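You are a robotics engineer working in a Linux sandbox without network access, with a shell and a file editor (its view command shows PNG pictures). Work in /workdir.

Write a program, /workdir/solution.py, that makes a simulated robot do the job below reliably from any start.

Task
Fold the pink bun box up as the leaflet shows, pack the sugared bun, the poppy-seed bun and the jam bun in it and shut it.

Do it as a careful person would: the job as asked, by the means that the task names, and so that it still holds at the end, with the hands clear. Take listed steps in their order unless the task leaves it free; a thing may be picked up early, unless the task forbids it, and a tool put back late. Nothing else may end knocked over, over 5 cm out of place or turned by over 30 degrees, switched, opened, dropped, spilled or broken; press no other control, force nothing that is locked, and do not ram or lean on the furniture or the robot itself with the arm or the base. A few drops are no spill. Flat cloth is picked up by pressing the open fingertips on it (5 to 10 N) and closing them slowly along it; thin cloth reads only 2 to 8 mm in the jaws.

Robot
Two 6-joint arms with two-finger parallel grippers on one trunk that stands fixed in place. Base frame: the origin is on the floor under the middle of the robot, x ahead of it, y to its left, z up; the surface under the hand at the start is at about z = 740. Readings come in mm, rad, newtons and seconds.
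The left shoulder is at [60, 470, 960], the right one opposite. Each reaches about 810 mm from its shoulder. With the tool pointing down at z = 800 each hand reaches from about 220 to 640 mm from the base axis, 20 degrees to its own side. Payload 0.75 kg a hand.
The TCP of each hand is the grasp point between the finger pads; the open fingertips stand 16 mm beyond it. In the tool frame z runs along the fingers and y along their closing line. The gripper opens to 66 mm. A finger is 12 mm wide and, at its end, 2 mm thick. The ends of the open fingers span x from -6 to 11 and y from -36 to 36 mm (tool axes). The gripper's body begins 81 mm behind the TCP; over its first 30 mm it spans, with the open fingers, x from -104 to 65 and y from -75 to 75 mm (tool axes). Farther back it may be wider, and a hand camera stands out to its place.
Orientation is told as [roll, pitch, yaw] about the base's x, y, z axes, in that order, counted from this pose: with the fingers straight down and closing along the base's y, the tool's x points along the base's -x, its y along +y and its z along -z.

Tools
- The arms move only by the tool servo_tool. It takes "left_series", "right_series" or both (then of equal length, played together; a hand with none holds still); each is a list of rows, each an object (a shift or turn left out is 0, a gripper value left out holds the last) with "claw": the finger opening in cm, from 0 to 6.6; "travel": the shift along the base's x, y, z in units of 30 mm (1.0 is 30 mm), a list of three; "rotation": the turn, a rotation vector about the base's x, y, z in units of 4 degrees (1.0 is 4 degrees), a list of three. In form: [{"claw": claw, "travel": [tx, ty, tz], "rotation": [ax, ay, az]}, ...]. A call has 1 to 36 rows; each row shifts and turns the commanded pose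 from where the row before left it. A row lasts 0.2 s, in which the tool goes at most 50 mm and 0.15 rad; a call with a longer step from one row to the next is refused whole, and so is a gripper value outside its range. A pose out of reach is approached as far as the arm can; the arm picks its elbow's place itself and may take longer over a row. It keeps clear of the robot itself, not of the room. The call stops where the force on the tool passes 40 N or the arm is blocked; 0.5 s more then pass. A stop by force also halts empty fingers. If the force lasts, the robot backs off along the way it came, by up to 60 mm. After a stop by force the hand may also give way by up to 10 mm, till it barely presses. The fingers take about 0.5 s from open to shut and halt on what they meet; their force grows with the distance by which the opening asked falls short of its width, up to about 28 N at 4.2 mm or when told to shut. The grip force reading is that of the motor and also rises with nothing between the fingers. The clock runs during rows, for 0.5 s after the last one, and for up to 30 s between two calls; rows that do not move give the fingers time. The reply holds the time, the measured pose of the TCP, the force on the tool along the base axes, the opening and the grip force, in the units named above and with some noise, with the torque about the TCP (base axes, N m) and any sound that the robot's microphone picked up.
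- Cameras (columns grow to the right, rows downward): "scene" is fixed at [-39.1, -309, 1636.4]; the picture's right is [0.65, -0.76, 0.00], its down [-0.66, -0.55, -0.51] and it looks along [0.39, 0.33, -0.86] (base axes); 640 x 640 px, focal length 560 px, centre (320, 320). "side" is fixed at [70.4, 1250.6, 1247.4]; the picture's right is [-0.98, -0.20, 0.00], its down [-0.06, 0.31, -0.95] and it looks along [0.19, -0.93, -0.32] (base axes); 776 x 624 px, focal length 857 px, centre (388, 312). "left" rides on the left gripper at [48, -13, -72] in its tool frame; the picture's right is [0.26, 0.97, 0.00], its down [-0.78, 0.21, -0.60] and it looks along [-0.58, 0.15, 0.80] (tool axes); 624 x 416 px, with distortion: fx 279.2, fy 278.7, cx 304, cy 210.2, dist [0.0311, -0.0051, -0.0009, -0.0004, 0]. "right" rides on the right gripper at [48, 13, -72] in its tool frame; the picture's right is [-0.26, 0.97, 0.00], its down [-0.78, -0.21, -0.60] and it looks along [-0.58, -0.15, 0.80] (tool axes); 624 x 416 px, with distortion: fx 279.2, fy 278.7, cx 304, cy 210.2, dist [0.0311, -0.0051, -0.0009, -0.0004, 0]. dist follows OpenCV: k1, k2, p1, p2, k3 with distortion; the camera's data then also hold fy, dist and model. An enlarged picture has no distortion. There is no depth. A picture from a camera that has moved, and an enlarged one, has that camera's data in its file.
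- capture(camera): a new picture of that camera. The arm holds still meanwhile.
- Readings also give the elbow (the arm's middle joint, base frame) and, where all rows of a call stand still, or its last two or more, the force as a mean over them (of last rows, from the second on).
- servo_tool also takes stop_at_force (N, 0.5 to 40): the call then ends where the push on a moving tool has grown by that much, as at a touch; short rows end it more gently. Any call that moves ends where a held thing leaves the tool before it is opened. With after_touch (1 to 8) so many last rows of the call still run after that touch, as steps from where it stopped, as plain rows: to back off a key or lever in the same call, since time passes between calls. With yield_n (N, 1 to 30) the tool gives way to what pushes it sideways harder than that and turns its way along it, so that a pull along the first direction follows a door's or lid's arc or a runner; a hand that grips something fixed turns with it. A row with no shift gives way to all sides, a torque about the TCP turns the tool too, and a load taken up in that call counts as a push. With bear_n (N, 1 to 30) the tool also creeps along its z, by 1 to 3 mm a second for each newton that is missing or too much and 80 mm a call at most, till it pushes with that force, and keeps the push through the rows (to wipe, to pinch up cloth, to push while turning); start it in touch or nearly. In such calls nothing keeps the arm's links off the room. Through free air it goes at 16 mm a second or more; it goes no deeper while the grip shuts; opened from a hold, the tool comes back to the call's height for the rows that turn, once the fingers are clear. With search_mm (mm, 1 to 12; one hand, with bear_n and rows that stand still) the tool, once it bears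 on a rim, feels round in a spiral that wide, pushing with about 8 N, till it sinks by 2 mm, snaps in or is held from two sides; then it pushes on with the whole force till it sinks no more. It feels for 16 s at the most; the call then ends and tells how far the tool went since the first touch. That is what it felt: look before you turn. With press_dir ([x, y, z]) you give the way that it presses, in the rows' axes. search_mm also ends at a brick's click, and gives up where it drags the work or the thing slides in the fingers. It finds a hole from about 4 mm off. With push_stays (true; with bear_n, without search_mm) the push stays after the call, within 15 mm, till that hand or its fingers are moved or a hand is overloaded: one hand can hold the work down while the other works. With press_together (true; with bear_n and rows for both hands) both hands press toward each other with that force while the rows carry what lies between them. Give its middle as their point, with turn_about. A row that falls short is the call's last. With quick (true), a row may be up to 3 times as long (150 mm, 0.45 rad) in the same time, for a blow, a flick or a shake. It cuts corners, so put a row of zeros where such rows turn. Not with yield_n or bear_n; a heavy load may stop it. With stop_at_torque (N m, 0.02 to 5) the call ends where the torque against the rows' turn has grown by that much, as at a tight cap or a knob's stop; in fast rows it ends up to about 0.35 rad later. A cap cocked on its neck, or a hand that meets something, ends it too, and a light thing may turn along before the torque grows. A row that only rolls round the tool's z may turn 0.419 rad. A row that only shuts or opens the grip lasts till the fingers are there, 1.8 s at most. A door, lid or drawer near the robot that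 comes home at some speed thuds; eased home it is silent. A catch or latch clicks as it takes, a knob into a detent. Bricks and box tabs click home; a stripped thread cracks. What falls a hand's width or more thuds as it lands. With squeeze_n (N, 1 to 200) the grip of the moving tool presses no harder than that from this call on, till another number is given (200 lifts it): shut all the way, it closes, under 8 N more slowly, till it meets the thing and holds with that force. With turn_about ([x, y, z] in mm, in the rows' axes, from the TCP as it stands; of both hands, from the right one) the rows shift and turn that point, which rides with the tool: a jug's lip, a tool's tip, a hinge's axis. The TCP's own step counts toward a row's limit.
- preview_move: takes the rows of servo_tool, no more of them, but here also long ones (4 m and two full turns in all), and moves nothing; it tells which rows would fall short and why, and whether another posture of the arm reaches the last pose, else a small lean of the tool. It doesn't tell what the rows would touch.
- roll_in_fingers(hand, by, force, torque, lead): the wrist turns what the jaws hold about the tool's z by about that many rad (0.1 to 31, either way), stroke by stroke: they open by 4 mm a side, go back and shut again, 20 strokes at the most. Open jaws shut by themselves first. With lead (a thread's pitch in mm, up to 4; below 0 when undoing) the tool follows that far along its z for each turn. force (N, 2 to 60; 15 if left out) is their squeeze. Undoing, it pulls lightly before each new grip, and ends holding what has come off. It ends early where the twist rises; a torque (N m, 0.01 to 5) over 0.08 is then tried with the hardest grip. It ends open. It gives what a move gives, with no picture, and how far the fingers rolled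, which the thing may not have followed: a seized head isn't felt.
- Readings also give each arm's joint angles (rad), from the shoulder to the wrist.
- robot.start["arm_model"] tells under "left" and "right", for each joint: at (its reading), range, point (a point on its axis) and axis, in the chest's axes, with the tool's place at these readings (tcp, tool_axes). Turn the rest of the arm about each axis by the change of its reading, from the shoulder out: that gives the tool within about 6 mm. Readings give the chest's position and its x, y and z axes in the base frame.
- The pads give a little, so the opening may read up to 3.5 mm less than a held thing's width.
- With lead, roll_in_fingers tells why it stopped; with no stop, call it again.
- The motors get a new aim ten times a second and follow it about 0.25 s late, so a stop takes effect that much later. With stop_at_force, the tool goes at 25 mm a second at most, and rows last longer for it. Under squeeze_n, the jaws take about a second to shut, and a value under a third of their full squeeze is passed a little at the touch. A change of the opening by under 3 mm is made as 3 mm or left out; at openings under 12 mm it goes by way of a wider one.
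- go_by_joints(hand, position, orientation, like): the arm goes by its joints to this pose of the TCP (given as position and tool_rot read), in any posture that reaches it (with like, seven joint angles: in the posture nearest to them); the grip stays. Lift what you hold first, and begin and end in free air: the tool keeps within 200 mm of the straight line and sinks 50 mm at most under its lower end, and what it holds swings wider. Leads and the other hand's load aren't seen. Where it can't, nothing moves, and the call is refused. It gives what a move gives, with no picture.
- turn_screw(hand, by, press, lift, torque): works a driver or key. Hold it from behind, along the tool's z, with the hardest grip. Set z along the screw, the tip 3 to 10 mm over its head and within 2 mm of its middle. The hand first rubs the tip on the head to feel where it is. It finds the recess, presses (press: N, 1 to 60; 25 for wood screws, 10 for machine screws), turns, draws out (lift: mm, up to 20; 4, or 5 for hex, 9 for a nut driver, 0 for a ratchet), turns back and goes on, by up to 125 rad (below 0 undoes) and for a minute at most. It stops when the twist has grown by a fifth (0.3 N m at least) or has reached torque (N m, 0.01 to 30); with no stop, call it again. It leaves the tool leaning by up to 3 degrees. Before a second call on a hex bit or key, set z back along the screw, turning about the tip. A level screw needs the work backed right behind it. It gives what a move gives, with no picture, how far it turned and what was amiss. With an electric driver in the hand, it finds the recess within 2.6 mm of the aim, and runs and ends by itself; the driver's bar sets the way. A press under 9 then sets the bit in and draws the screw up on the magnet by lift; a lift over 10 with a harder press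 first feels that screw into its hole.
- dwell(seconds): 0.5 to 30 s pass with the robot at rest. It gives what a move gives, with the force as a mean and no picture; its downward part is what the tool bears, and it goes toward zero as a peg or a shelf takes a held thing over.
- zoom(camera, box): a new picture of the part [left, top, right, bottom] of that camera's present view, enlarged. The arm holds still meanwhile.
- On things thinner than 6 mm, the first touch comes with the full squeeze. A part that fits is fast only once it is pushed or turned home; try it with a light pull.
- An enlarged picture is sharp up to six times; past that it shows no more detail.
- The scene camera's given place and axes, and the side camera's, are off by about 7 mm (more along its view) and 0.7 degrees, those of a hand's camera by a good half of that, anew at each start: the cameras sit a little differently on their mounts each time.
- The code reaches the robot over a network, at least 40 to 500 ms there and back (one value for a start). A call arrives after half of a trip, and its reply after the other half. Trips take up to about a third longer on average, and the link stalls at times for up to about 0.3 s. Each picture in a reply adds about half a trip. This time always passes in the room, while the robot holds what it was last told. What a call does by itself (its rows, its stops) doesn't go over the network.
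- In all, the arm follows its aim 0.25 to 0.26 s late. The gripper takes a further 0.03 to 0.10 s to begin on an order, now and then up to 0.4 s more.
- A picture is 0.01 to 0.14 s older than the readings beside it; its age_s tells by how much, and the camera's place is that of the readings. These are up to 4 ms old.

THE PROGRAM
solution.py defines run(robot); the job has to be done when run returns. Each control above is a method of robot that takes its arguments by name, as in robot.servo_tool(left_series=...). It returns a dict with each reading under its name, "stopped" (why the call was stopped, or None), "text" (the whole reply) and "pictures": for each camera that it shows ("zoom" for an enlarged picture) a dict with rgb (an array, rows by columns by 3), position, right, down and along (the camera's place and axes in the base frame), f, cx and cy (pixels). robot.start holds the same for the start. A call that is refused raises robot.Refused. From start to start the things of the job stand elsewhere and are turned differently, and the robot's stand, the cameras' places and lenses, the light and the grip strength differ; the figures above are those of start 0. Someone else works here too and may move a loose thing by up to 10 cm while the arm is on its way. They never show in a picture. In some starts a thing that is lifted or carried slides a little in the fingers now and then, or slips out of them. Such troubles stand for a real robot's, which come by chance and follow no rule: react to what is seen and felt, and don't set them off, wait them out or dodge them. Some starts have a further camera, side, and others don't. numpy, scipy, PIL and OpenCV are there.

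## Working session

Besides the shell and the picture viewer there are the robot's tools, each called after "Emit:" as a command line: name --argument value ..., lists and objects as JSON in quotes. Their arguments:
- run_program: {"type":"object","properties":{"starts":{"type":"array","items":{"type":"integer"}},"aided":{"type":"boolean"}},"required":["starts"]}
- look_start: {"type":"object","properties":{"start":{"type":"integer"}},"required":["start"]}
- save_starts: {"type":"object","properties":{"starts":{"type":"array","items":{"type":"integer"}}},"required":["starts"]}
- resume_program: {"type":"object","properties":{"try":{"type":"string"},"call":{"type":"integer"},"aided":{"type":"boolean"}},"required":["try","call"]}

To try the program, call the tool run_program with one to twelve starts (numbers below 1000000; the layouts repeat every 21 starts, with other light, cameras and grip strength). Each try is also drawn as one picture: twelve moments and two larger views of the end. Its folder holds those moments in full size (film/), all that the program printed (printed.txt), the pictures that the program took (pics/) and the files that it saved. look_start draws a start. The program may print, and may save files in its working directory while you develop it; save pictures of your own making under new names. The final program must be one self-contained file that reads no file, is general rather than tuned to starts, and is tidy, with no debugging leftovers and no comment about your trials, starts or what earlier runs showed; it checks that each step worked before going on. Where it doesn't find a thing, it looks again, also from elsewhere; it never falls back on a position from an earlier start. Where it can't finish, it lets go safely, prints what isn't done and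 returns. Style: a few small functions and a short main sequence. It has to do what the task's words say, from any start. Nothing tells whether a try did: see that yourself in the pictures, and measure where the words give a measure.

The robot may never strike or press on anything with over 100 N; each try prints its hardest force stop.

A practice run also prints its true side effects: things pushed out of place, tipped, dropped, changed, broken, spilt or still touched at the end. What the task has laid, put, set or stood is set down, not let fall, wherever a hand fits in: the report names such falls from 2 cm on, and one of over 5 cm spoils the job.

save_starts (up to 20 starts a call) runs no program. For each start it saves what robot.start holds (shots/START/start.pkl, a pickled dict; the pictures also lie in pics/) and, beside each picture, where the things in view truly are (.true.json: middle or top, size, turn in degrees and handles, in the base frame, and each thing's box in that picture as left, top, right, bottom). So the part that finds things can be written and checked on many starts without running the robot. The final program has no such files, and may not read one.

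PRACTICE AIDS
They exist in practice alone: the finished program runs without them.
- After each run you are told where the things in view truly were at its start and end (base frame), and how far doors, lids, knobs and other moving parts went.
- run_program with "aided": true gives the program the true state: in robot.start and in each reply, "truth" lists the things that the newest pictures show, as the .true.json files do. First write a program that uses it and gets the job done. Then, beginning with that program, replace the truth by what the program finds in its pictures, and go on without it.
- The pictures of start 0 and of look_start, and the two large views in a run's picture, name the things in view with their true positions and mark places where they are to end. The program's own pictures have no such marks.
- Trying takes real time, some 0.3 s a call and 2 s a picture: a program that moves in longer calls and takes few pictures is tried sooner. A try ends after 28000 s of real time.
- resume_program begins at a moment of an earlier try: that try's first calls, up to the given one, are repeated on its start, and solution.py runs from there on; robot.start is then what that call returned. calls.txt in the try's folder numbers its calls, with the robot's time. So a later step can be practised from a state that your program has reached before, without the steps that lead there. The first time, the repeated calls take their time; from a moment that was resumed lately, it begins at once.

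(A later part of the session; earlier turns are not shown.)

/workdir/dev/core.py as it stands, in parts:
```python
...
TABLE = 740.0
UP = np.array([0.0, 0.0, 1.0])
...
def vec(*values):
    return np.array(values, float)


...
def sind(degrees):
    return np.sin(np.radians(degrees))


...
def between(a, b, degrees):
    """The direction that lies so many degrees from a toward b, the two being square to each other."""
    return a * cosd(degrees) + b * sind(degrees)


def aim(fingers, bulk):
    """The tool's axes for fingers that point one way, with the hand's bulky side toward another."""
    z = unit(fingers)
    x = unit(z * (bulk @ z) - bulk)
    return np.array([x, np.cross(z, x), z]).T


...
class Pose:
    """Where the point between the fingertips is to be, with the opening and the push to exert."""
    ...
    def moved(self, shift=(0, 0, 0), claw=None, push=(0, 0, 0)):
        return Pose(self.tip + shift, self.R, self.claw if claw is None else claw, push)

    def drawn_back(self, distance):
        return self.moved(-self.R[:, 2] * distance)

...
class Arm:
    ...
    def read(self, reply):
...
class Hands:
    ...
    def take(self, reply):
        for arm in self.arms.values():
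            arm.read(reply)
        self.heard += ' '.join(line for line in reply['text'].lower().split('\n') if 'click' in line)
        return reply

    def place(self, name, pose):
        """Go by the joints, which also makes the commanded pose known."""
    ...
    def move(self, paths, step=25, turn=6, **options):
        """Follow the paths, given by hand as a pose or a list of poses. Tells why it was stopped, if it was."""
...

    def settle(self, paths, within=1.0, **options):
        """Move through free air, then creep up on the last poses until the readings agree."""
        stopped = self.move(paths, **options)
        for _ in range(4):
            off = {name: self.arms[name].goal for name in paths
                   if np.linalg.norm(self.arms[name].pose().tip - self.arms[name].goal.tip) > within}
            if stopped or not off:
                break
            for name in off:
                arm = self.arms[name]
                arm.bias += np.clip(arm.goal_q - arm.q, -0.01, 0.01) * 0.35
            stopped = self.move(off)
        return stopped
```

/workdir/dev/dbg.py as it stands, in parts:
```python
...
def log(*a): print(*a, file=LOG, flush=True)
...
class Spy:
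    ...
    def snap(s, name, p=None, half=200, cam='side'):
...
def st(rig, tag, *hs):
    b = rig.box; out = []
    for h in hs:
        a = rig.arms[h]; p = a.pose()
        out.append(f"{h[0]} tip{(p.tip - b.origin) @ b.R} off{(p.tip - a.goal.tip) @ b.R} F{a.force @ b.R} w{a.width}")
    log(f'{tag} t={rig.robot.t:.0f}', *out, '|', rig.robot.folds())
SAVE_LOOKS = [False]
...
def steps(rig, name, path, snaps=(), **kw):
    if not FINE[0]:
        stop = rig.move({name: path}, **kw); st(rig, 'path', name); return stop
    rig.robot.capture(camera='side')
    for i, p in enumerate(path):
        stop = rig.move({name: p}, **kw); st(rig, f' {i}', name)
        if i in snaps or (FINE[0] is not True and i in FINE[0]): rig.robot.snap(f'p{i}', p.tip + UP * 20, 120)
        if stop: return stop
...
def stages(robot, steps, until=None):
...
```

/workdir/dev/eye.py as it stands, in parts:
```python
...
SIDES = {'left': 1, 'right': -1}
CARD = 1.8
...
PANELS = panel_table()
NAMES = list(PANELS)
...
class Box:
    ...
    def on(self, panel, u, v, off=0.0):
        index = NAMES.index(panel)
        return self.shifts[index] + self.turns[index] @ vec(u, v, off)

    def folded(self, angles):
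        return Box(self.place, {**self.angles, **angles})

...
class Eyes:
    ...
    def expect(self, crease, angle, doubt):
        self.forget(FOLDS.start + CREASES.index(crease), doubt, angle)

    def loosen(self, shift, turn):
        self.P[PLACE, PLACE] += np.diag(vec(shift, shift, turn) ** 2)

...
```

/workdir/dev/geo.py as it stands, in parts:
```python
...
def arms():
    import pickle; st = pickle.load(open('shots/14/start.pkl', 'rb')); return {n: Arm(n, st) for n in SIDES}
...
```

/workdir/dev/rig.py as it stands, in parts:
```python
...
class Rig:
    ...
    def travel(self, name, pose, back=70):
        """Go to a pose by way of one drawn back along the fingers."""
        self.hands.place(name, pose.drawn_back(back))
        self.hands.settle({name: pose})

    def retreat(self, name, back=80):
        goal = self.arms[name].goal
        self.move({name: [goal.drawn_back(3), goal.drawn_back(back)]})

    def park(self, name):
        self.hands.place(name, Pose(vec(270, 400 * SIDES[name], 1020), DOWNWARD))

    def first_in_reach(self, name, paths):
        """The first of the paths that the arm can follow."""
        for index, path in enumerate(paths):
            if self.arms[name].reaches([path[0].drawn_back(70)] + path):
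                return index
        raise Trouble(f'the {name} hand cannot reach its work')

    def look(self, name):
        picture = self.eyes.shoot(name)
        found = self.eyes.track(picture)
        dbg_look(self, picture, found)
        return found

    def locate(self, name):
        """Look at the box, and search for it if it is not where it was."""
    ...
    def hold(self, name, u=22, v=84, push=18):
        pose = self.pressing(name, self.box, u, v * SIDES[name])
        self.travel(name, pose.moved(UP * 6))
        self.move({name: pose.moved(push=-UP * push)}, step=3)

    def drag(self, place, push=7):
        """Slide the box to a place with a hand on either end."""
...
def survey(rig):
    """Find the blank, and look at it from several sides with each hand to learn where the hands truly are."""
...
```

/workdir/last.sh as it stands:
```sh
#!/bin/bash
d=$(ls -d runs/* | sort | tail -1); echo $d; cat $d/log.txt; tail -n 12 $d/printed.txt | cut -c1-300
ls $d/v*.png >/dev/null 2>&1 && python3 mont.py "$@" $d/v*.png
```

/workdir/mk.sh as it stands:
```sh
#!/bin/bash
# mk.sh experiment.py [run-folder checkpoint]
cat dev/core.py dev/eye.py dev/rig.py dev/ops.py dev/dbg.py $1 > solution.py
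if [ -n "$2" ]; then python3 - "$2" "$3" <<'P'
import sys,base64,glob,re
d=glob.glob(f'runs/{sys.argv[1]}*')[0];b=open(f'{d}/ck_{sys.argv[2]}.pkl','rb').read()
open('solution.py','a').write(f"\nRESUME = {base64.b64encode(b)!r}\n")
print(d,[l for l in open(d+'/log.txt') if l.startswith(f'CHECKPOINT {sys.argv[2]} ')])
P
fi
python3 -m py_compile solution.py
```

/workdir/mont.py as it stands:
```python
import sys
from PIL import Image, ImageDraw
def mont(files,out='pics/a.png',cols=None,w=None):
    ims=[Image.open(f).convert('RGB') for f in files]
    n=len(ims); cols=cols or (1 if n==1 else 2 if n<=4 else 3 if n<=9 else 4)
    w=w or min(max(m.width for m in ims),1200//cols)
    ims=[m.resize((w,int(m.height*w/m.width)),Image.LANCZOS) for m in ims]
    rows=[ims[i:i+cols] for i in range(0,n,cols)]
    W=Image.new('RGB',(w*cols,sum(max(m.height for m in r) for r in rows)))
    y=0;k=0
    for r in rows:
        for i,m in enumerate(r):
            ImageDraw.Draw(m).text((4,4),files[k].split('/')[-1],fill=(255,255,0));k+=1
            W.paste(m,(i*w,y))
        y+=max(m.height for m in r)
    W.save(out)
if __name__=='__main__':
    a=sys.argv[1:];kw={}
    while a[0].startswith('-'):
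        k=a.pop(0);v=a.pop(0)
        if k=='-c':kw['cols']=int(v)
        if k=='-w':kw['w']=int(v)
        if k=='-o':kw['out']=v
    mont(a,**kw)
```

```bash
cd /workdir; python3 - <<'E'
s=open('dev/core.py').read()
s=s.replace('''    def settle(self''','''    def grip(self, name, claw, squeeze=200):
        self.take(self.robot.servo_tool(**{name + '_series': [{'claw': claw / 10}]}, squeeze_n=squeeze))
        self.arms[name].goal.claw = claw

    def wait(self, seconds):
        self.take(self.robot.dwell(seconds=seconds))

    def settle(self''')
open('dev/core.py','w').write(s)
E
cat > dev/ops.py <<'E'


# ---------------------------------------------------------------- folding

def pinch_path(box, edge, out, bulk, top):
    """One pad finds a flat flap's edge; then the hand rocks back on its other fingertip."""
    out, bulk = box.R @ out, box.R @ bulk

    def tilted(angle):
        return between(out, UP, angle) * 33, aim(between(-UP, out, angle), bulk)

    def finding(angle, gap, height=0, down=0, inward=0):
        half, R = tilted(angle)
        return Pose(box.at(*edge, height) + out * gap - half, R, 66, -UP * down - out * inward)

    def rocking(angle):
        half, R = tilted(angle)
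        return Pose(box.at(*edge, CARD) - out * 67 + half, R, 59, -UP * 22)

    return ([finding(-4, 4, 12), finding(-4, 4, 5), finding(-4, 3, 0, 3), finding(-4, -1, 0, 3, 2), finding(-1.5, -1, 0, 3, 1),
             finding(-1, -1, 0, 22)], [rocking(angle) for angle in np.linspace(2, top, 6)])


def pinch_up(rig, name, crease, edge, bulk, top):
    """Raise a flap's edge off the table."""
    out = PANELS[crease][2]
    rig.travel(name, pinch_path(rig.box, edge, out, bulk, top)[0][0])
    rig.locate(name)
    find, rock = pinch_path(rig.box, edge, out, bulk, top)
    rig.hands.settle({name: find[1]})
    rig.move({name: find[2:]}, step=2)
    rig.hands.grip(name, 59, 11); st(rig, 'squeezed', name)
    rig.move({name: rock}, turn=4); st(rig, 'rocked', name)
    rig.hands.wait(2)
    rig.hands.grip(name, 66)
    rig.move({name: [rock[-1].moved(UP * 8 + rig.box.R @ out * 8, 66), Pose(find[0].tip + UP * 50, find[0].R)]})
    rig.eyes.expect(crease, top * 0.55 - 4, 5)
    rig.eyes.loosen(4, 2)
    rig.locate(name); st(rig, 'free', name)


def sweep_path(box, crease, edge, bulk, leans, pitch):
    """One pad takes a flap's raised edge along and lays the flap over."""
    _, at, out, _ = PANELS[crease]
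    length, start = (vec(*edge, 0) - at) @ out, box.angles[crease]
    hinge, out, bulk = box.at(*(vec(*edge, 0) - out * length), CARD / 2), box.R @ out, box.R @ bulk
    below = min((length * sind(start) - 0.5) / sind(84 - leans[0]), 0.3 * length)

    def pad(angle, gap=0, press=0, height=0):
        lean = np.interp(angle, (50, 178), leans)
        R = aim(between(between(-UP, -out, lean), bulk, pitch), bulk)
        outer, along = R[:, 1] * np.sign(R[:, 1] @ out), between(out, UP, angle)
        depth = np.interp(angle, (50 - leans[0], 80 - leans[0], 178), (below, 0.3 * length, 0.42 * length))
        point = hinge + along * length - between(out, UP, max(angle, 84 - lean)) * depth + out * gap
        point[2] = max(point[2], TABLE + 4.9 * abs(R[2, 0]) + 2.3 * abs(outer[2]) + CARD * 2 * angle / 180) + height
        claw = np.interp(angle, (90, 140), (66, 36))
        return Pose(point - outer * claw / 2, R, claw, -along * press)

    return [pad(start, 7, 0, 10), pad(start, 6)] + [pad(a, 0, np.interp(a, (40, 70), (3, 0))) for a in np.linspace(start, 178, 14)]


def sweep_over(rig, name, crease, edge, bulk, hold=1):
    options = (((2, 2), 0), ((2, 30), 0), ((14, 30), 0), ((14, 30), 20), ((20, 45), 22), ((28, 48), 30))
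    if crease != 'front':
        options = options[2:]
    choice = options[rig.first_in_reach(name, [sweep_path(rig.box, crease, edge, bulk, *option) for option in options])]
    rig.travel(name, sweep_path(rig.box, crease, edge, bulk, *choice)[0])
    rig.locate(name)
    path = sweep_path(rig.box, crease, edge, bulk, *choice); log(choice)
    rig.hands.settle({name: path[1]})
    steps(rig, name, path[2:], step=8)
    rig.hands.wait(hold)
    rig.move({name: [pose.moved(UP * 3) for pose in path[:6:-1]] + [path[6].moved(UP * 50)]}, step=15)
    rig.eyes.expect(crease, 90, 8)
    rig.eyes.loosen(2, 1)
    rig.look(name); st(rig, 'done', name)


def straddle(leading, trailing, R):
    """The pose with one pad at a point, and the other so far from it along the closing line (a vector)."""
    return Pose(leading + trailing / 2, R, np.linalg.norm(trailing))


def roll_path(hinge, out, inward, fingers, bulk, radius):
    """One finger sweeps a standing flap round its crease while the other backs the panel that bears it."""
    R = aim(fingers, bulk)
    path = []
    for angle in (-45, -20, 10, 40, 70, 100, 125, 145, 160, 172, 176):
        point = between(out, inward, angle) * radius
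        behind = np.interp(angle, (100, 160, 176), (14, 4, 1))
        path.append(straddle(hinge + point, -inward * max(point @ inward + behind, 2), R))
    return path


def roll_ear(rig, side):
    def paths():
        box = rig.box
        out, inward = box.v * SIDES[side], box.turns[NAMES.index('front')][:, 2]
        hinge = box.on('front', -53.5 - 28, 103.5 * SIDES[side])
        return [roll_path(hinge, out, inward, between(-between(-box.u, UP, box.angles['front']), -out, lean), -out, 29)
                for lean in (20, 30, 38)]

    choice = rig.first_in_reach(side, paths())
    rig.travel(side, paths()[choice][0].drawn_back(45))
    rig.locate(side)
    path = paths()[choice]; log(choice)
    rig.hands.settle({side: path[0]})
    steps(rig, side, path[1:], step=10)
    rig.hands.wait(3)
    rig.move({side: [path[-1].moved(rig.box.u * 20, 66), path[-1].moved(rig.box.u * 20 + UP * 60, 66)]})
    rig.eyes.expect(f'{side} front ear', 92, 8)
    rig.eyes.loosen(2, 1)
    rig.look(side); st(rig, 'done', side)


def crank_path(box):
    """The jaws hold the left back ear and carry it round the back wall's crease."""
    def pose(angle, press):
        point = box.folded({'back': angle, 'left back ear': 90}).on('left back ear', 53.5 + 18, 103.5 + 34)
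        return Pose(point, aim(between(-UP, box.u, 4 + angle / 9), -box.u), 0, -UP * press)

    return [pose(angle, np.interp(angle, (0, 20, 91), (3, 6, 10))) for angle in np.linspace(0, 91, 9)]


def crank(rig):
    rig.travel('left', crank_path(rig.box)[0].moved(UP * 30, 40))
    rig.locate('left')
    path = crank_path(rig.box)
    rig.hands.settle({'left': path[0].moved(claw=30)})
    rig.hands.grip('left', 0, 14); st(rig, 'gripped', 'left')
    steps(rig, 'left', path, step=6)
    rig.eyes.expect('back', 90, 4)
    rig.eyes.expect('lid', -3, 6)
    rig.eyes.loosen(3, 2)


# How a side wall is rolled: the leading fingertip (outward from the crease, height), lean, pitch and opening.
WALL_ROLL = [(132, 14, 42, 5, 2), (131, 3.5, 42, 5, 2), (119, 4, 42, 5, 2), (106, 23, 42, 12, 2), (84, 52, 42, 22, 2),
             (37, 82, 42, 32, 25), (-12, 81, 40, 35, 55), (-40, 65, 35, 35, 52), (-40, 43, 20, 35, 44),
             (-27, 24, 8, 35, 28.5), (-14, 16, 2, 35, 15)]


def wall_path(box, side):
    out, path = box.v * SIDES[side], []
    for far, height, lean, pitch, claw in WALL_ROLL:
        R = aim(between(between(-UP, -out, lean), box.u, pitch), box.u)
        path.append(straddle(box.at(8, 105.7 * SIDES[side], height) + out * far, between(out, -UP, lean) * claw, R))
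    return path


def roll_wall(rig, side):
    rig.travel(side, wall_path(rig.box, side)[0])
    rig.locate(side)
    path = wall_path(rig.box, side)
    rig.hands.settle({side: path[1]})
    steps(rig, side, path[2:], step=8, turn=4)
    rig.move({side: path[-1].moved(rig.box.v * SIDES[side] * 4, 6)}); st(rig, 'pinch', side)
    rig.hands.grip(side, 0); st(rig, 'shut', side)
E
cat > dev/s5.py <<'E'

X, Y = vec(1, 0, 0), vec(0, 1, 0)
def s_survey(rig):
    survey(rig)
    for _ in range(2):
        if abs(rig.box.place[2]) > 4 or abs(rig.box.place[1] - Y0) > 10: rig.drag(vec(345, Y0, 0)); st(rig, 'dragged', 'left')
    rig.park('right')
def s_pinch(rig):
    SAVE_LOOKS[0] = 1
    pinch_up(rig, 'left', 'left inner', (0, 231), X, 35)
    pinch_up(rig, 'left', 'left back ear', (79, 151.8), X, 38)
    pinch_up(rig, 'left', 'right back ear', (79, -151.8), X, 38)
    pinch_up(rig, 'left', 'right inner', (0, -231), X, 35)
    pinch_up(rig, 'left', 'front', (-114.7, 22), Y, 28)
def s_front(rig):
    rig.hold('right', 26, 76, 26)
    sweep_over(rig, 'left', 'front', (-114.7, 22), Y)
    rig.robot.snap('front', rig.box.at(0, 0, 60), 200)
def s_left(rig):
    sweep_over(rig, 'left', 'left back ear', (79, 151.8), X)
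    roll_ear(rig, 'left')
    rig.robot.snap('left', rig.box.at(0, 0, 60), 200)
Y0 = 190
STEPS = [('survey', s_survey), ('pinch', s_pinch), ('front', s_front), ('left', s_left)]
def run(robot):
    stages(robot, STEPS)
E
./mk.sh dev/s5.py
```

```text
(no output)
```

Emit:
run_program --starts '[10]' --aided true

```text
start 10: the program ran to its end; ended at 238 s after 139 calls; force stops 0; side effects: bb box is still touched; picture: runs/023_start10/film.png
truly, at the start (base frame, mm): pink bun box middle [320.0, 189.0, 741.0], turned -112.0 degrees; sugared bun middle [425.0, -267.0, 762.0], turned -126.0 degrees; pink bun box inside top [324.0, 188.0, 742.0], turned -112.0 degrees; poppy-seed bun middle [357.0, -216.0, 762.0], turned -57.0 degrees; jam bun middle [289.0, -165.0, 762.0], turned 14.0 degrees; bun platter middle [357.0, -216.0, 745.0], turned 54.0 degrees; pink bun box right inner wall middle [244.0, 1.0, 741.0], turned to 0.0 degrees (shut 90.0, open 0.0); pink bun box right outer wall middle [269.0, 62.0, 741.0], turned to -0.0 degrees (shut 90.0, open 0.0); pink bun box right front ear middle [196.0, 102.0, 741.0], turned to -0.0 degrees (shut 90.0, open 0.0); pink bun box right wall top middle [256.0, 31.0, 741.0], turned to 0.0 degrees (shut 90.0, open 0.0); pink bun box right back ear middle [349.0, 40.0, 741.0], turned to 0.0 degrees (shut 90.0, open 0.0); pink bun box front wall middle [242.0, 221.0, 741.0], turned to 0.0 degrees (shut 90.0, open 0.0); pink bun box right lid wing middle [432.0, 14.0, 741.0], turned to 0.0 degrees (shut 90.0, open 0.0); pink bun box back wall middle [399.0, 157.0, 741.0], turned to -0.0 degrees (shut 90.0, open 0.0); pink bun box lid middle [476.0, 126.0, 741.0], turned to -0.0 degrees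 (shut 90.0, open 0.0); pink bun box left front ear middle [291.0, 338.0, 741.0], turned to -0.0 degrees (shut 90.0, open 0.0)
truly, at the end (base frame, mm): pink bun box middle [347.0, 198.0, 741.0], turned -96.0 degrees; sugared bun middle [425.0, -267.0, 762.0], turned -126.0 degrees; pink bun box inside top [351.0, 197.0, 742.0], turned -96.0 degrees; poppy-seed bun middle [357.0, -216.0, 762.0], turned -57.0 degrees; jam bun middle [289.0, -165.0, 762.0], turned 14.0 degrees; pink bun box right outer wall middle [332.0, 61.0, 741.0], turned to 0.0 degrees (shut 90.0, open 0.0); pink bun box right back ear middle [416.0, 62.0, 741.0], turned to 0.2 degrees (shut 90.0, open 0.0); pink bun box front wall middle [264.0, 207.0, 741.0], turned to 0.2 degrees (shut 90.0, open 0.0); pink bun box right wall top middle [329.0, 28.0, 741.0], turned to 0.9 degrees (shut 90.0, open 0.0); pink bun box back wall middle [432.0, 188.0, 741.0], turned to 0.0 degrees (shut 90.0, open 0.0); pink bun box right front ear middle [251.0, 80.0, 741.0], turned to 0.0 degrees (shut 90.0, open 0.0); pink bun box right inner wall middle [325.0, -4.0, 748.0], turned to 11.9 degrees (shut 90.0, open 0.0); pink bun box left front ear middle [279.0, 333.0, 741.0], turned to 0.1 degrees (shut 90.0, open 0.0); pink bun box right lid wing middle [502.0, 59.0, 741.0], turned to 0.2 degrees (shut 90.0, open 0.0); pink bun box left outer wall middle [362.0, 334.0, 741.0], turned to 0.2 degrees (shut 90.0, open 0.0); pink bun box lid middle [514.0, 179.0, 741.0], turned to -0.0 degrees (shut 90.0, open 0.0)
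truly, parts that move: pink bun box right inner wall turns from 90 (shut) to 0 (open) degrees: 0 at the start, -0.3 to 31.9 on the way, 11.9 at the end; pink bun box right outer wall turns from 90 (shut) to 0 (open) degrees: -0 at the start, -0.2 to 0.1 on the way, 0 at the end; pink bun box right front ear turns from 90 (shut) to 0 (open) degrees: -0 at the start, -0 to -0 on the way, 0 at the end; pink bun box right wall top turns from 90 (shut) to 0 (open) degrees: 0 at the start, 0 to 7.4 on the way, 0.9 at the end; pink bun box right back ear turns from 90 (shut) to 0 (open) degrees: 0 at the start, 0 to 0.2 on the way, 0.2 at the end; pink bun box front wall turns from 90 (shut) to 0 (open) degrees: 0 at the start, 0 to 0.2 on the way, 0.2 at the end; pink bun box right lid wing turns from 90 (shut) to 0 (open) degrees: 0 at the start, 0 to 0.3 on the way, 0.2 at the end; pink bun box back wall turns from 90 (shut) to 0 (open) degrees: -0 at the start, -0.1 to 0.1 on the way, 0 at the end
```

```bash
cd /workdir; ./last.sh
```

```text
runs/023_start10
== survey
drag [341.1 198.5  -6.9] [339.0, 200.0, 741.0] -14 t0 
drag [343.2 193.   -1.1] [341.0, 197.0, 741.0] -11 t0 
dragged t=66 l tip[ 10.4 136.7  86.1] off[ 1.   0.8 -1.9] F[ 0.  -0.7 -0.8] w13.8 | [342.0, 193.0, 741.0] -10 t0 
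drag [341.2 196.6  -5.6] [343.0, 197.0, 741.0] -8 t0 
drag [344.3 194.2  -1.8] [346.0, 196.0, 741.0] -6 t0 
dragged t=92 l tip[ 22.6 137.9  89.7] off[2.7 2.6 1.7] F[ 2.2 -0.   0.1] w13.8 | [347.0, 193.0, 741.0] -5 t0 
CHECKPOINT survey 63
== pinch
   look left True 102 / 103 [346.4 193.3  -4.9] 
squeezed t=114 l tip[ -0.2 199.8   1. ] off[-0.2  2.8  0.5] F[-0.8  2.5 22.2] w63.6 | [347.0, 192.0, 741.0] -5 t0 lt=2
rocked t=117 l tip[ -0.2 193.5  19.9] off[-0.2  2.5 -0.8] F[-2.8  5.1 19.9] w61.6 | [347.0, 192.0, 741.0] -5 t0 lt=6 li=34
   look left True 111 / 111 [344.9 193.5  -4.9] li=16
free t=124 l tip[  3.2 200.7  64.9] off[ 1.8 -1.4  0.6] F[ 1.7 -0.7 -1. ] w66.0 | [347.0, 192.0, 741.0] -5 t0 lt=1 li=15
   look left True 103 / 104 [345.3 193.1  -4.9] li=16
squeezed t=137 l tip[ 80.3 119.8   0.8] off[1.3 2.  0.2] F[-0.8  2.  20.1] w62.0 | [347.0, 192.0, 741.0] -5 t0 lt=1 li=15
rocked t=140 l tip[ 80.5 110.8  19.4] off[ 1.5  0.  -2.7] F[-1.   3.9 19. ] w56.8 | [347.0, 191.0, 741.0] -5 t0 lbe=18 lt=1 li=15
   look left True 130 / 130 [343.8 193.3  -5.1] lbe=17 li=16
free t=148 l tip[ 82.1 121.9  62.9] off[ 2.  -1.2 -1.4] F[ 2.5 -1.1 -1.8] w65.6 | [345.0, 193.0, 741.0] -5 t0 lbe=18 lt=1 li=15
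   look left True 133 / 135 [344.1 192.   -4.9] lbe=17 li=17
squeezed t=168 l tip[  77.8 -119.4    1.2] off[-1.2 -1.6  0.6] F[ 2.2 -2.3 18.9] w64.8 | [345.0, 193.0, 741.0] -5 t0 lbe=18 lt?=1 li?=15
rocked t=172 l tip[  77.8 -109.7   20.3] off[-1.2  1.1 -1.8] F[ 0.3  0.6 18.5] w58.0 | [344.0, 193.0, 741.0] -5 t0 lbe=18 lt?=1 li?=15
   look left True 132 / 144 [343.8 190.6  -4.9] lbe=17 li=17 rbe=9
free t=179 l tip[  77.2 -121.5   64.1] off[-2.   0.  -0.2] F[-5.5  5.5  0.3] w65.6 | [344.0, 192.0, 741.0] -5 t0 lbe=18 lt?=1 li?=15
   look left True 136 / 137 [343.3 190.5  -4.9] lbe=17 li=17
squeezed t=198 l tip[  -0.  -198.3    1.5] off[-0.  -1.3  0.9] F[ 1.1 -1.6 18.5] w64.4 | [344.0, 192.0, 741.0] -5 t0 lbe?=18 lt?=1 li?=15 rt=1
rocked t=201 l tip[  -1.8 -190.1   20.1] off[-1.8  0.9 -0.6] F[ 0.1  1.2 19.1] w61.2 | [346.0, 195.0, 741.0] -6 t0 lbe?=18 lt?=1 li?=15 rt=7 ri=30
   look left True 169 / 172 [344.4 192.7  -5.9] lbe=17 li=17 ri=13
free t=208 l tip[   3.9 -205.1   63.7] off[ 1.1 -0.8 -0.6] F[ 4.1 -6.2 -0.3] w66.0 | [346.0, 195.0, 741.0] -6 t0 lbe?=18 lt?=1 li?=15 rt=1 ri=12
   look left True 96 / 102 [344.8 193.1  -6. ] lbe=17 li=16 ri=13
squeezed t=218 l tip[-83.3  21.3   1.1] off[-2.6 -0.7  0.5] F[-2.9  0.7 17. ] w61.4 | [347.0, 195.0, 741.0] -6 t0 lbe=18 lt=1 li=15 rt=1 ri?=12
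rocked t=222 l tip[-77.4  20.8  15.6] off[-0.6 -1.2 -1.7] F[-2.6  0.4 16.5] w57.4 | [347.0, 195.0, 741.0] -6 t0 lbe=18 lt=1 li=15 rt=1 ri?=12
   look left True 97 / 97 [345.  194.8  -6.1] lbe=17 li=17 ri=13
free t=229 l tip[-84.3  19.4  64.1] off[ 1.5 -0.7 -0.2] F[ 1.5 -1.6 -1.5] w66.0 | [347.0, 195.0, 741.0] -6 t0 lbe=18 lt=1 li=15 rt=1 ri?=12
CHECKPOINT pinch 134
== front
lution.py", line 1000, in s_front
    sweep_over(rig, 'left', 'front', (-114.7, 22), Y)
    ~~~~~~~~~~^^^^^^^^^^^^^^^^^^^^^^^^^^^^^^^^^^^^^^^
  File "solution.py", line 793, in sweep_over
    choice = options[rig.first_in_reach(name, [sweep_path(rig.box, crease, edge, bulk, *option) for option in options])]
                                               ~~~~~~~~~~^^^^^^^^^^^^^^^^^^^^^^^^^^^^^^^^^^^^^^
  File "solution.py", line 773, in sweep_path
    hinge, out, bulk = box.at(*(vec(*edge, 0) - out * length), CARD / 2), box.R @ out, box.R @ bulk
                       ~~~~~~^^^^^^^^^^^^^^^^^^^^^^^^^^^^^^^^^^^^^^^^^^^
TypeError: Box.at() takes from 3 to 4 positional arguments but 5 were given
```

```bash
cd /workdir; sed -i 's/box.at(\*(vec(\*edge, 0) - out \* length), CARD \/ 2)/box.at(*(edge - out[:2] * length), CARD \/ 2)/' dev/ops.py; cat > dev/s6.py <<'E'

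X, Y = vec(1, 0, 0), vec(0, 1, 0)
def trial(rig, name, crease, edge, bulk, tilt, first):
    o = PANELS[crease][2]; arm = rig.arms[name]
    def tilted(angle):
        out = rig.box.R @ o
        return between(out, UP, angle) * 33, aim(between(-UP, out, angle), rig.box.R @ bulk), out
    def finding(angle, gap, height=0, down=0, inward=0):
        half, R, out = tilted(angle)
        return Pose(rig.box.at(*edge, height) + out * gap - half, R, 66, -UP * down - out * inward)
    def rocking(angle):
        half, R, out = tilted(angle)
        return Pose(rig.box.at(*edge, CARD) - out * 67 + half, R, 52, -UP * 22)
    def tips():
        p = arm.pose(); out = rig.box.R @ o; y = p.R[:, 1] * np.sign(p.R[:, 1] @ out) * arm.width / 2
        tq = np.array(rig.robot.last[name + '_ft_torque']) @ np.cross(out, UP)
        return f"o{(p.tip + y)[2] - TABLE:.2f} i{(p.tip - y)[2] - TABLE:.2f} tq{tq:.2f} w{arm.width}"
    if first: rig.travel(name, finding(-4, 4, 12))
    else: rig.hands.settle({name: finding(-4, 4, 12)})
    rig.eyes.loosen(3, 1); rig.locate(name); L = []
    rig.hands.settle({name: finding(-4.5, 4, 5)})
    rig.move({name: [finding(-4.5, 3, 0, 3), finding(-4.5, -1, 0, 3, 2)]}, step=2); L.append(tips())
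    rig.move({name: [finding(tilt, -1, 0, 3, 1), finding(tilt, -1, 0, 22)]}, step=2); L.append(tips())
    rig.hands.grip(name, 52, 6); L.append(f'w{arm.width}')
    rig.move({name: [rocking(a) for a in np.arange(tilt + .5, 3, .5)]}); L.append(tips())
    rig.move({name: rocking(6)}, squeeze_n=12); rig.robot.capture(camera=name)
    L.append(f"w{arm.width} -> {rig.robot.truth[crease]['now']}{'' if crease in rig.robot.fresh else '?'}")
    log(crease, tilt, ' | '.join(L))
    rig.hands.grip(name, 66)
    rig.move({name: rocking(6).moved(UP * 10, 66)})
def s_t(rig):
    for crease, edge, bulk in (('right back ear', (79, -151.8), X), ('left inner', (0, 231), X), ('front', (-114.7, 22), Y)):
        for k, tilt in enumerate((-3.5, -2.8, -2.1, -1.4, -0.7)):
            trial(rig, 'left', crease, edge, bulk, tilt, k == 0)
        rig.retreat('left', 50)
def run(robot):
    stages(robot, [('survey', 0), ('t', s_t)])
E
./mk.sh dev/s6.py 023 survey
```

```text
runs/023_start10 ['CHECKPOINT survey 63\n']
```

Emit:
resume_program --try "023_start10" --call 63 --aided true

```text
start 10: the program ran to its end; ended at 359 s after 163 calls; force stops 0; side effects: none; picture: runs/024_start10/film.png
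truly, at the start (base frame, mm): pink bun box middle [320.0, 189.0, 741.0], turned -112.0 degrees; sugared bun middle [425.0, -267.0, 762.0], turned -126.0 degrees; pink bun box inside top [324.0, 188.0, 742.0], turned -112.0 degrees; poppy-seed bun middle [357.0, -216.0, 762.0], turned -57.0 degrees; jam bun middle [289.0, -165.0, 762.0], turned 14.0 degrees; bun platter middle [357.0, -216.0, 745.0], turned 54.0 degrees; pink bun box right inner wall middle [244.0, 1.0, 741.0], turned to 0.0 degrees (shut 90.0, open 0.0); pink bun box right outer wall middle [269.0, 62.0, 741.0], turned to -0.0 degrees (shut 90.0, open 0.0); pink bun box right front ear middle [196.0, 102.0, 741.0], turned to -0.0 degrees (shut 90.0, open 0.0); pink bun box right wall top middle [256.0, 31.0, 741.0], turned to 0.0 degrees (shut 90.0, open 0.0); pink bun box right back ear middle [349.0, 40.0, 741.0], turned to 0.0 degrees (shut 90.0, open 0.0); pink bun box front wall middle [242.0, 221.0, 741.0], turned to 0.0 degrees (shut 90.0, open 0.0); pink bun box right lid wing middle [432.0, 14.0, 741.0], turned to 0.0 degrees (shut 90.0, open 0.0); pink bun box back wall middle [399.0, 157.0, 741.0], turned to -0.0 degrees (shut 90.0, open 0.0); pink bun box lid middle [476.0, 126.0, 741.0], turned to -0.0 degrees (shut 90.0, open 0.0); pink bun box left front ear middle [291.0, 338.0, 741.0], turned to -0.0 degrees (shut 90.0, open 0.0)
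truly, at the end (base frame, mm): pink bun box middle [332.0, 192.0, 741.0], turned -93.0 degrees; sugared bun middle [425.0, -267.0, 762.0], turned -126.0 degrees; pink bun box inside top [336.0, 192.0, 742.0], turned -93.0 degrees; poppy-seed bun middle [357.0, -216.0, 762.0], turned -57.0 degrees; jam bun middle [289.0, -165.0, 762.0], turned 14.0 degrees; pink bun box front wall middle [248.0, 197.0, 741.0], turned to 0.1 degrees (shut 90.0, open 0.0); pink bun box left front ear middle [257.0, 323.0, 741.0], turned to 0.0 degrees (shut 90.0, open 0.0); pink bun box left outer wall middle [340.0, 329.0, 741.0], turned to -0.0 degrees (shut 90.0, open 0.0); pink bun box right front ear middle [242.0, 70.0, 741.0], turned to 0.0 degrees (shut 90.0, open 0.0); pink bun box left wall top middle [342.0, 362.0, 741.0], turned to 0.2 degrees (shut 90.0, open 0.0); pink bun box back wall middle [416.0, 187.0, 741.0], turned to -0.0 degrees (shut 90.0, open 0.0); pink bun box right outer wall middle [324.0, 55.0, 741.0], turned to -0.0 degrees (shut 90.0, open 0.0); pink bun box left inner wall middle [344.0, 395.0, 741.0], turned to 0.1 degrees (shut 90.0, open 0.0); pink bun box left back ear middle [422.0, 314.0, 741.0], turned to 0.0 degrees (shut 90.0, open 0.0); pink bun box right wall top middle [322.0, 22.0, 741.0], turned to -0.0 degrees (shut 90.0, open 0.0); pink bun box right back ear middle [407.0, 60.0, 741.0], turned to 0.6 degrees (shut 90.0, open 0.0)
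truly, parts that move: pink bun box right inner wall turns from 90 (shut) to 0 (open) degrees: 0 at the start, 0 to 0 on the way, 0 at the end; pink bun box right outer wall turns from 90 (shut) to 0 (open) degrees: -0 at the start, -0 to 0.1 on the way, -0 at the end; pink bun box right front ear turns from 90 (shut) to 0 (open) degrees: -0 at the start, -0 to -0 on the way, 0 at the end; pink bun box right wall top turns from 90 (shut) to 0 (open) degrees: 0 at the start, 0 to 0 on the way, -0 at the end; pink bun box right back ear turns from 90 (shut) to 0 (open) degrees: 0 at the start, 0 to 9.7 on the way, 0.6 at the end; pink bun box front wall turns from 90 (shut) to 0 (open) degrees: 0 at the start, 0 to 0.2 on the way, 0.1 at the end; pink bun box right lid wing turns from 90 (shut) to 0 (open) degrees: 0 at the start, 0 to 0.3 on the way, 0.3 at the end; pink bun box back wall turns from 90 (shut) to 0 (open) degrees: -0 at the start, -0 to 0.1 on the way, -0 at the end
```

```bash
cd /workdir; ./last.sh
```

```text
runs/024_start10
== t
right back ear -3.5 o0.46 i6.08 tq0.16 w66.0 | o0.37 i3.85 tq0.72 w65.2 | w52.6 | o4.63 i2.26 tq-0.33 w52.0 | w52.0 -> 8.3
right back ear -2.8 o0.44 i5.26 tq0.07 w66.0 | o0.37 i2.64 tq0.68 w66.0 | w59.6 | o4.86 i2.16 tq-0.60 w59.2 | w59.0 -> 9.4
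right back ear -2.1 o0.49 i5.76 tq0.18 w66.0 | o0.52 i2.45 tq0.62 w66.0 | w61.2 | o5.35 i2.27 tq-0.59 w60.8 | w60.4 -> 9.5
right back ear -1.4 o0.68 i6.16 tq0.09 w66.0 | o0.76 i2.42 tq-0.50 w66.0 | w64.4 | o4.73 i2.37 tq-0.61 w64.0 | w63.8 -> 9.3
right back ear -0.7 o0.75 i5.90 tq0.18 w66.0 | o1.62 i2.31 tq-0.60 w66.0 | w65.6 | o5.15 i2.23 tq-0.61 w65.6 | w65.2 -> 9.7
left inner -3.5 o0.38 i5.39 tq0.39 w66.0 | o0.19 i3.95 tq0.76 w66.0 | w54.0 | o3.94 i1.69 tq-0.30 w51.6 | w51.2 -> 0.8
left inner -2.8 o0.22 i5.18 tq0.28 w66.0 | o-0.05 i2.89 tq0.79 w66.0 | w55.2 | o4.44 i1.94 tq-0.40 w50.8 | w50.8 -> 1.0
   look left False 22 / 91 [333.6 220.4  -5.7] 
left inner -2.1 o0.39 i5.33 tq0.40 w66.0 | o0.01 i2.47 tq0.66 w66.0 | w60.0 | o4.47 i1.68 tq-0.50 w58.8 | w58.6 -> 8.6
left inner -1.4 o0.10 i5.03 tq0.04 w66.0 | o0.16 i1.62 tq-0.76 w65.6 | w63.8 | o4.36 i1.64 tq-0.74 w63.6 | w63.6 -> 5.5
left inner -0.7 o-0.06 i4.88 tq0.41 w66.0 | o0.96 i1.58 tq-0.74 w65.0 | w62.0 | o4.75 i1.92 tq-0.52 w62.0 | w61.8 -> 6.9
  TEXT 358.1 left hand out of reach, approached as far as the arm can: row 1 (row 1: the arm would meet the robot's body; short by 8.0 mm and 0.0 rad)
Traceback (most recent call last):
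  File "solution.py", line 976, in stages
    log('==', n); f(rig); checkpoint(rig, n)
                  ~^^^^^
  File "solution.py", line 1017, in s_t
    trial(rig, 'left', crease, edge, bulk, tilt, k == 0)
    ~~~~~^^^^^^^^^^^^^^^^^^^^^^^^^^^^^^^^^^^^^^^^^^^^^^^
  File "solution.py", line 1004, in trial
    rig.hands.settle({name: finding(-4.5, 4, 5)})
    ~~~~~~~~~~~~~~~~^^^^^^^^^^^^^^^^^^^^^^^^^^^^^
  File "solution.py", line 275, in settle
    stopped = self.move(paths, **options)
  File "solution.py", line 258, in move
    raise Trouble('an arm cannot go where it has to')
<run_path>.Trouble: an arm cannot go where it has to
```

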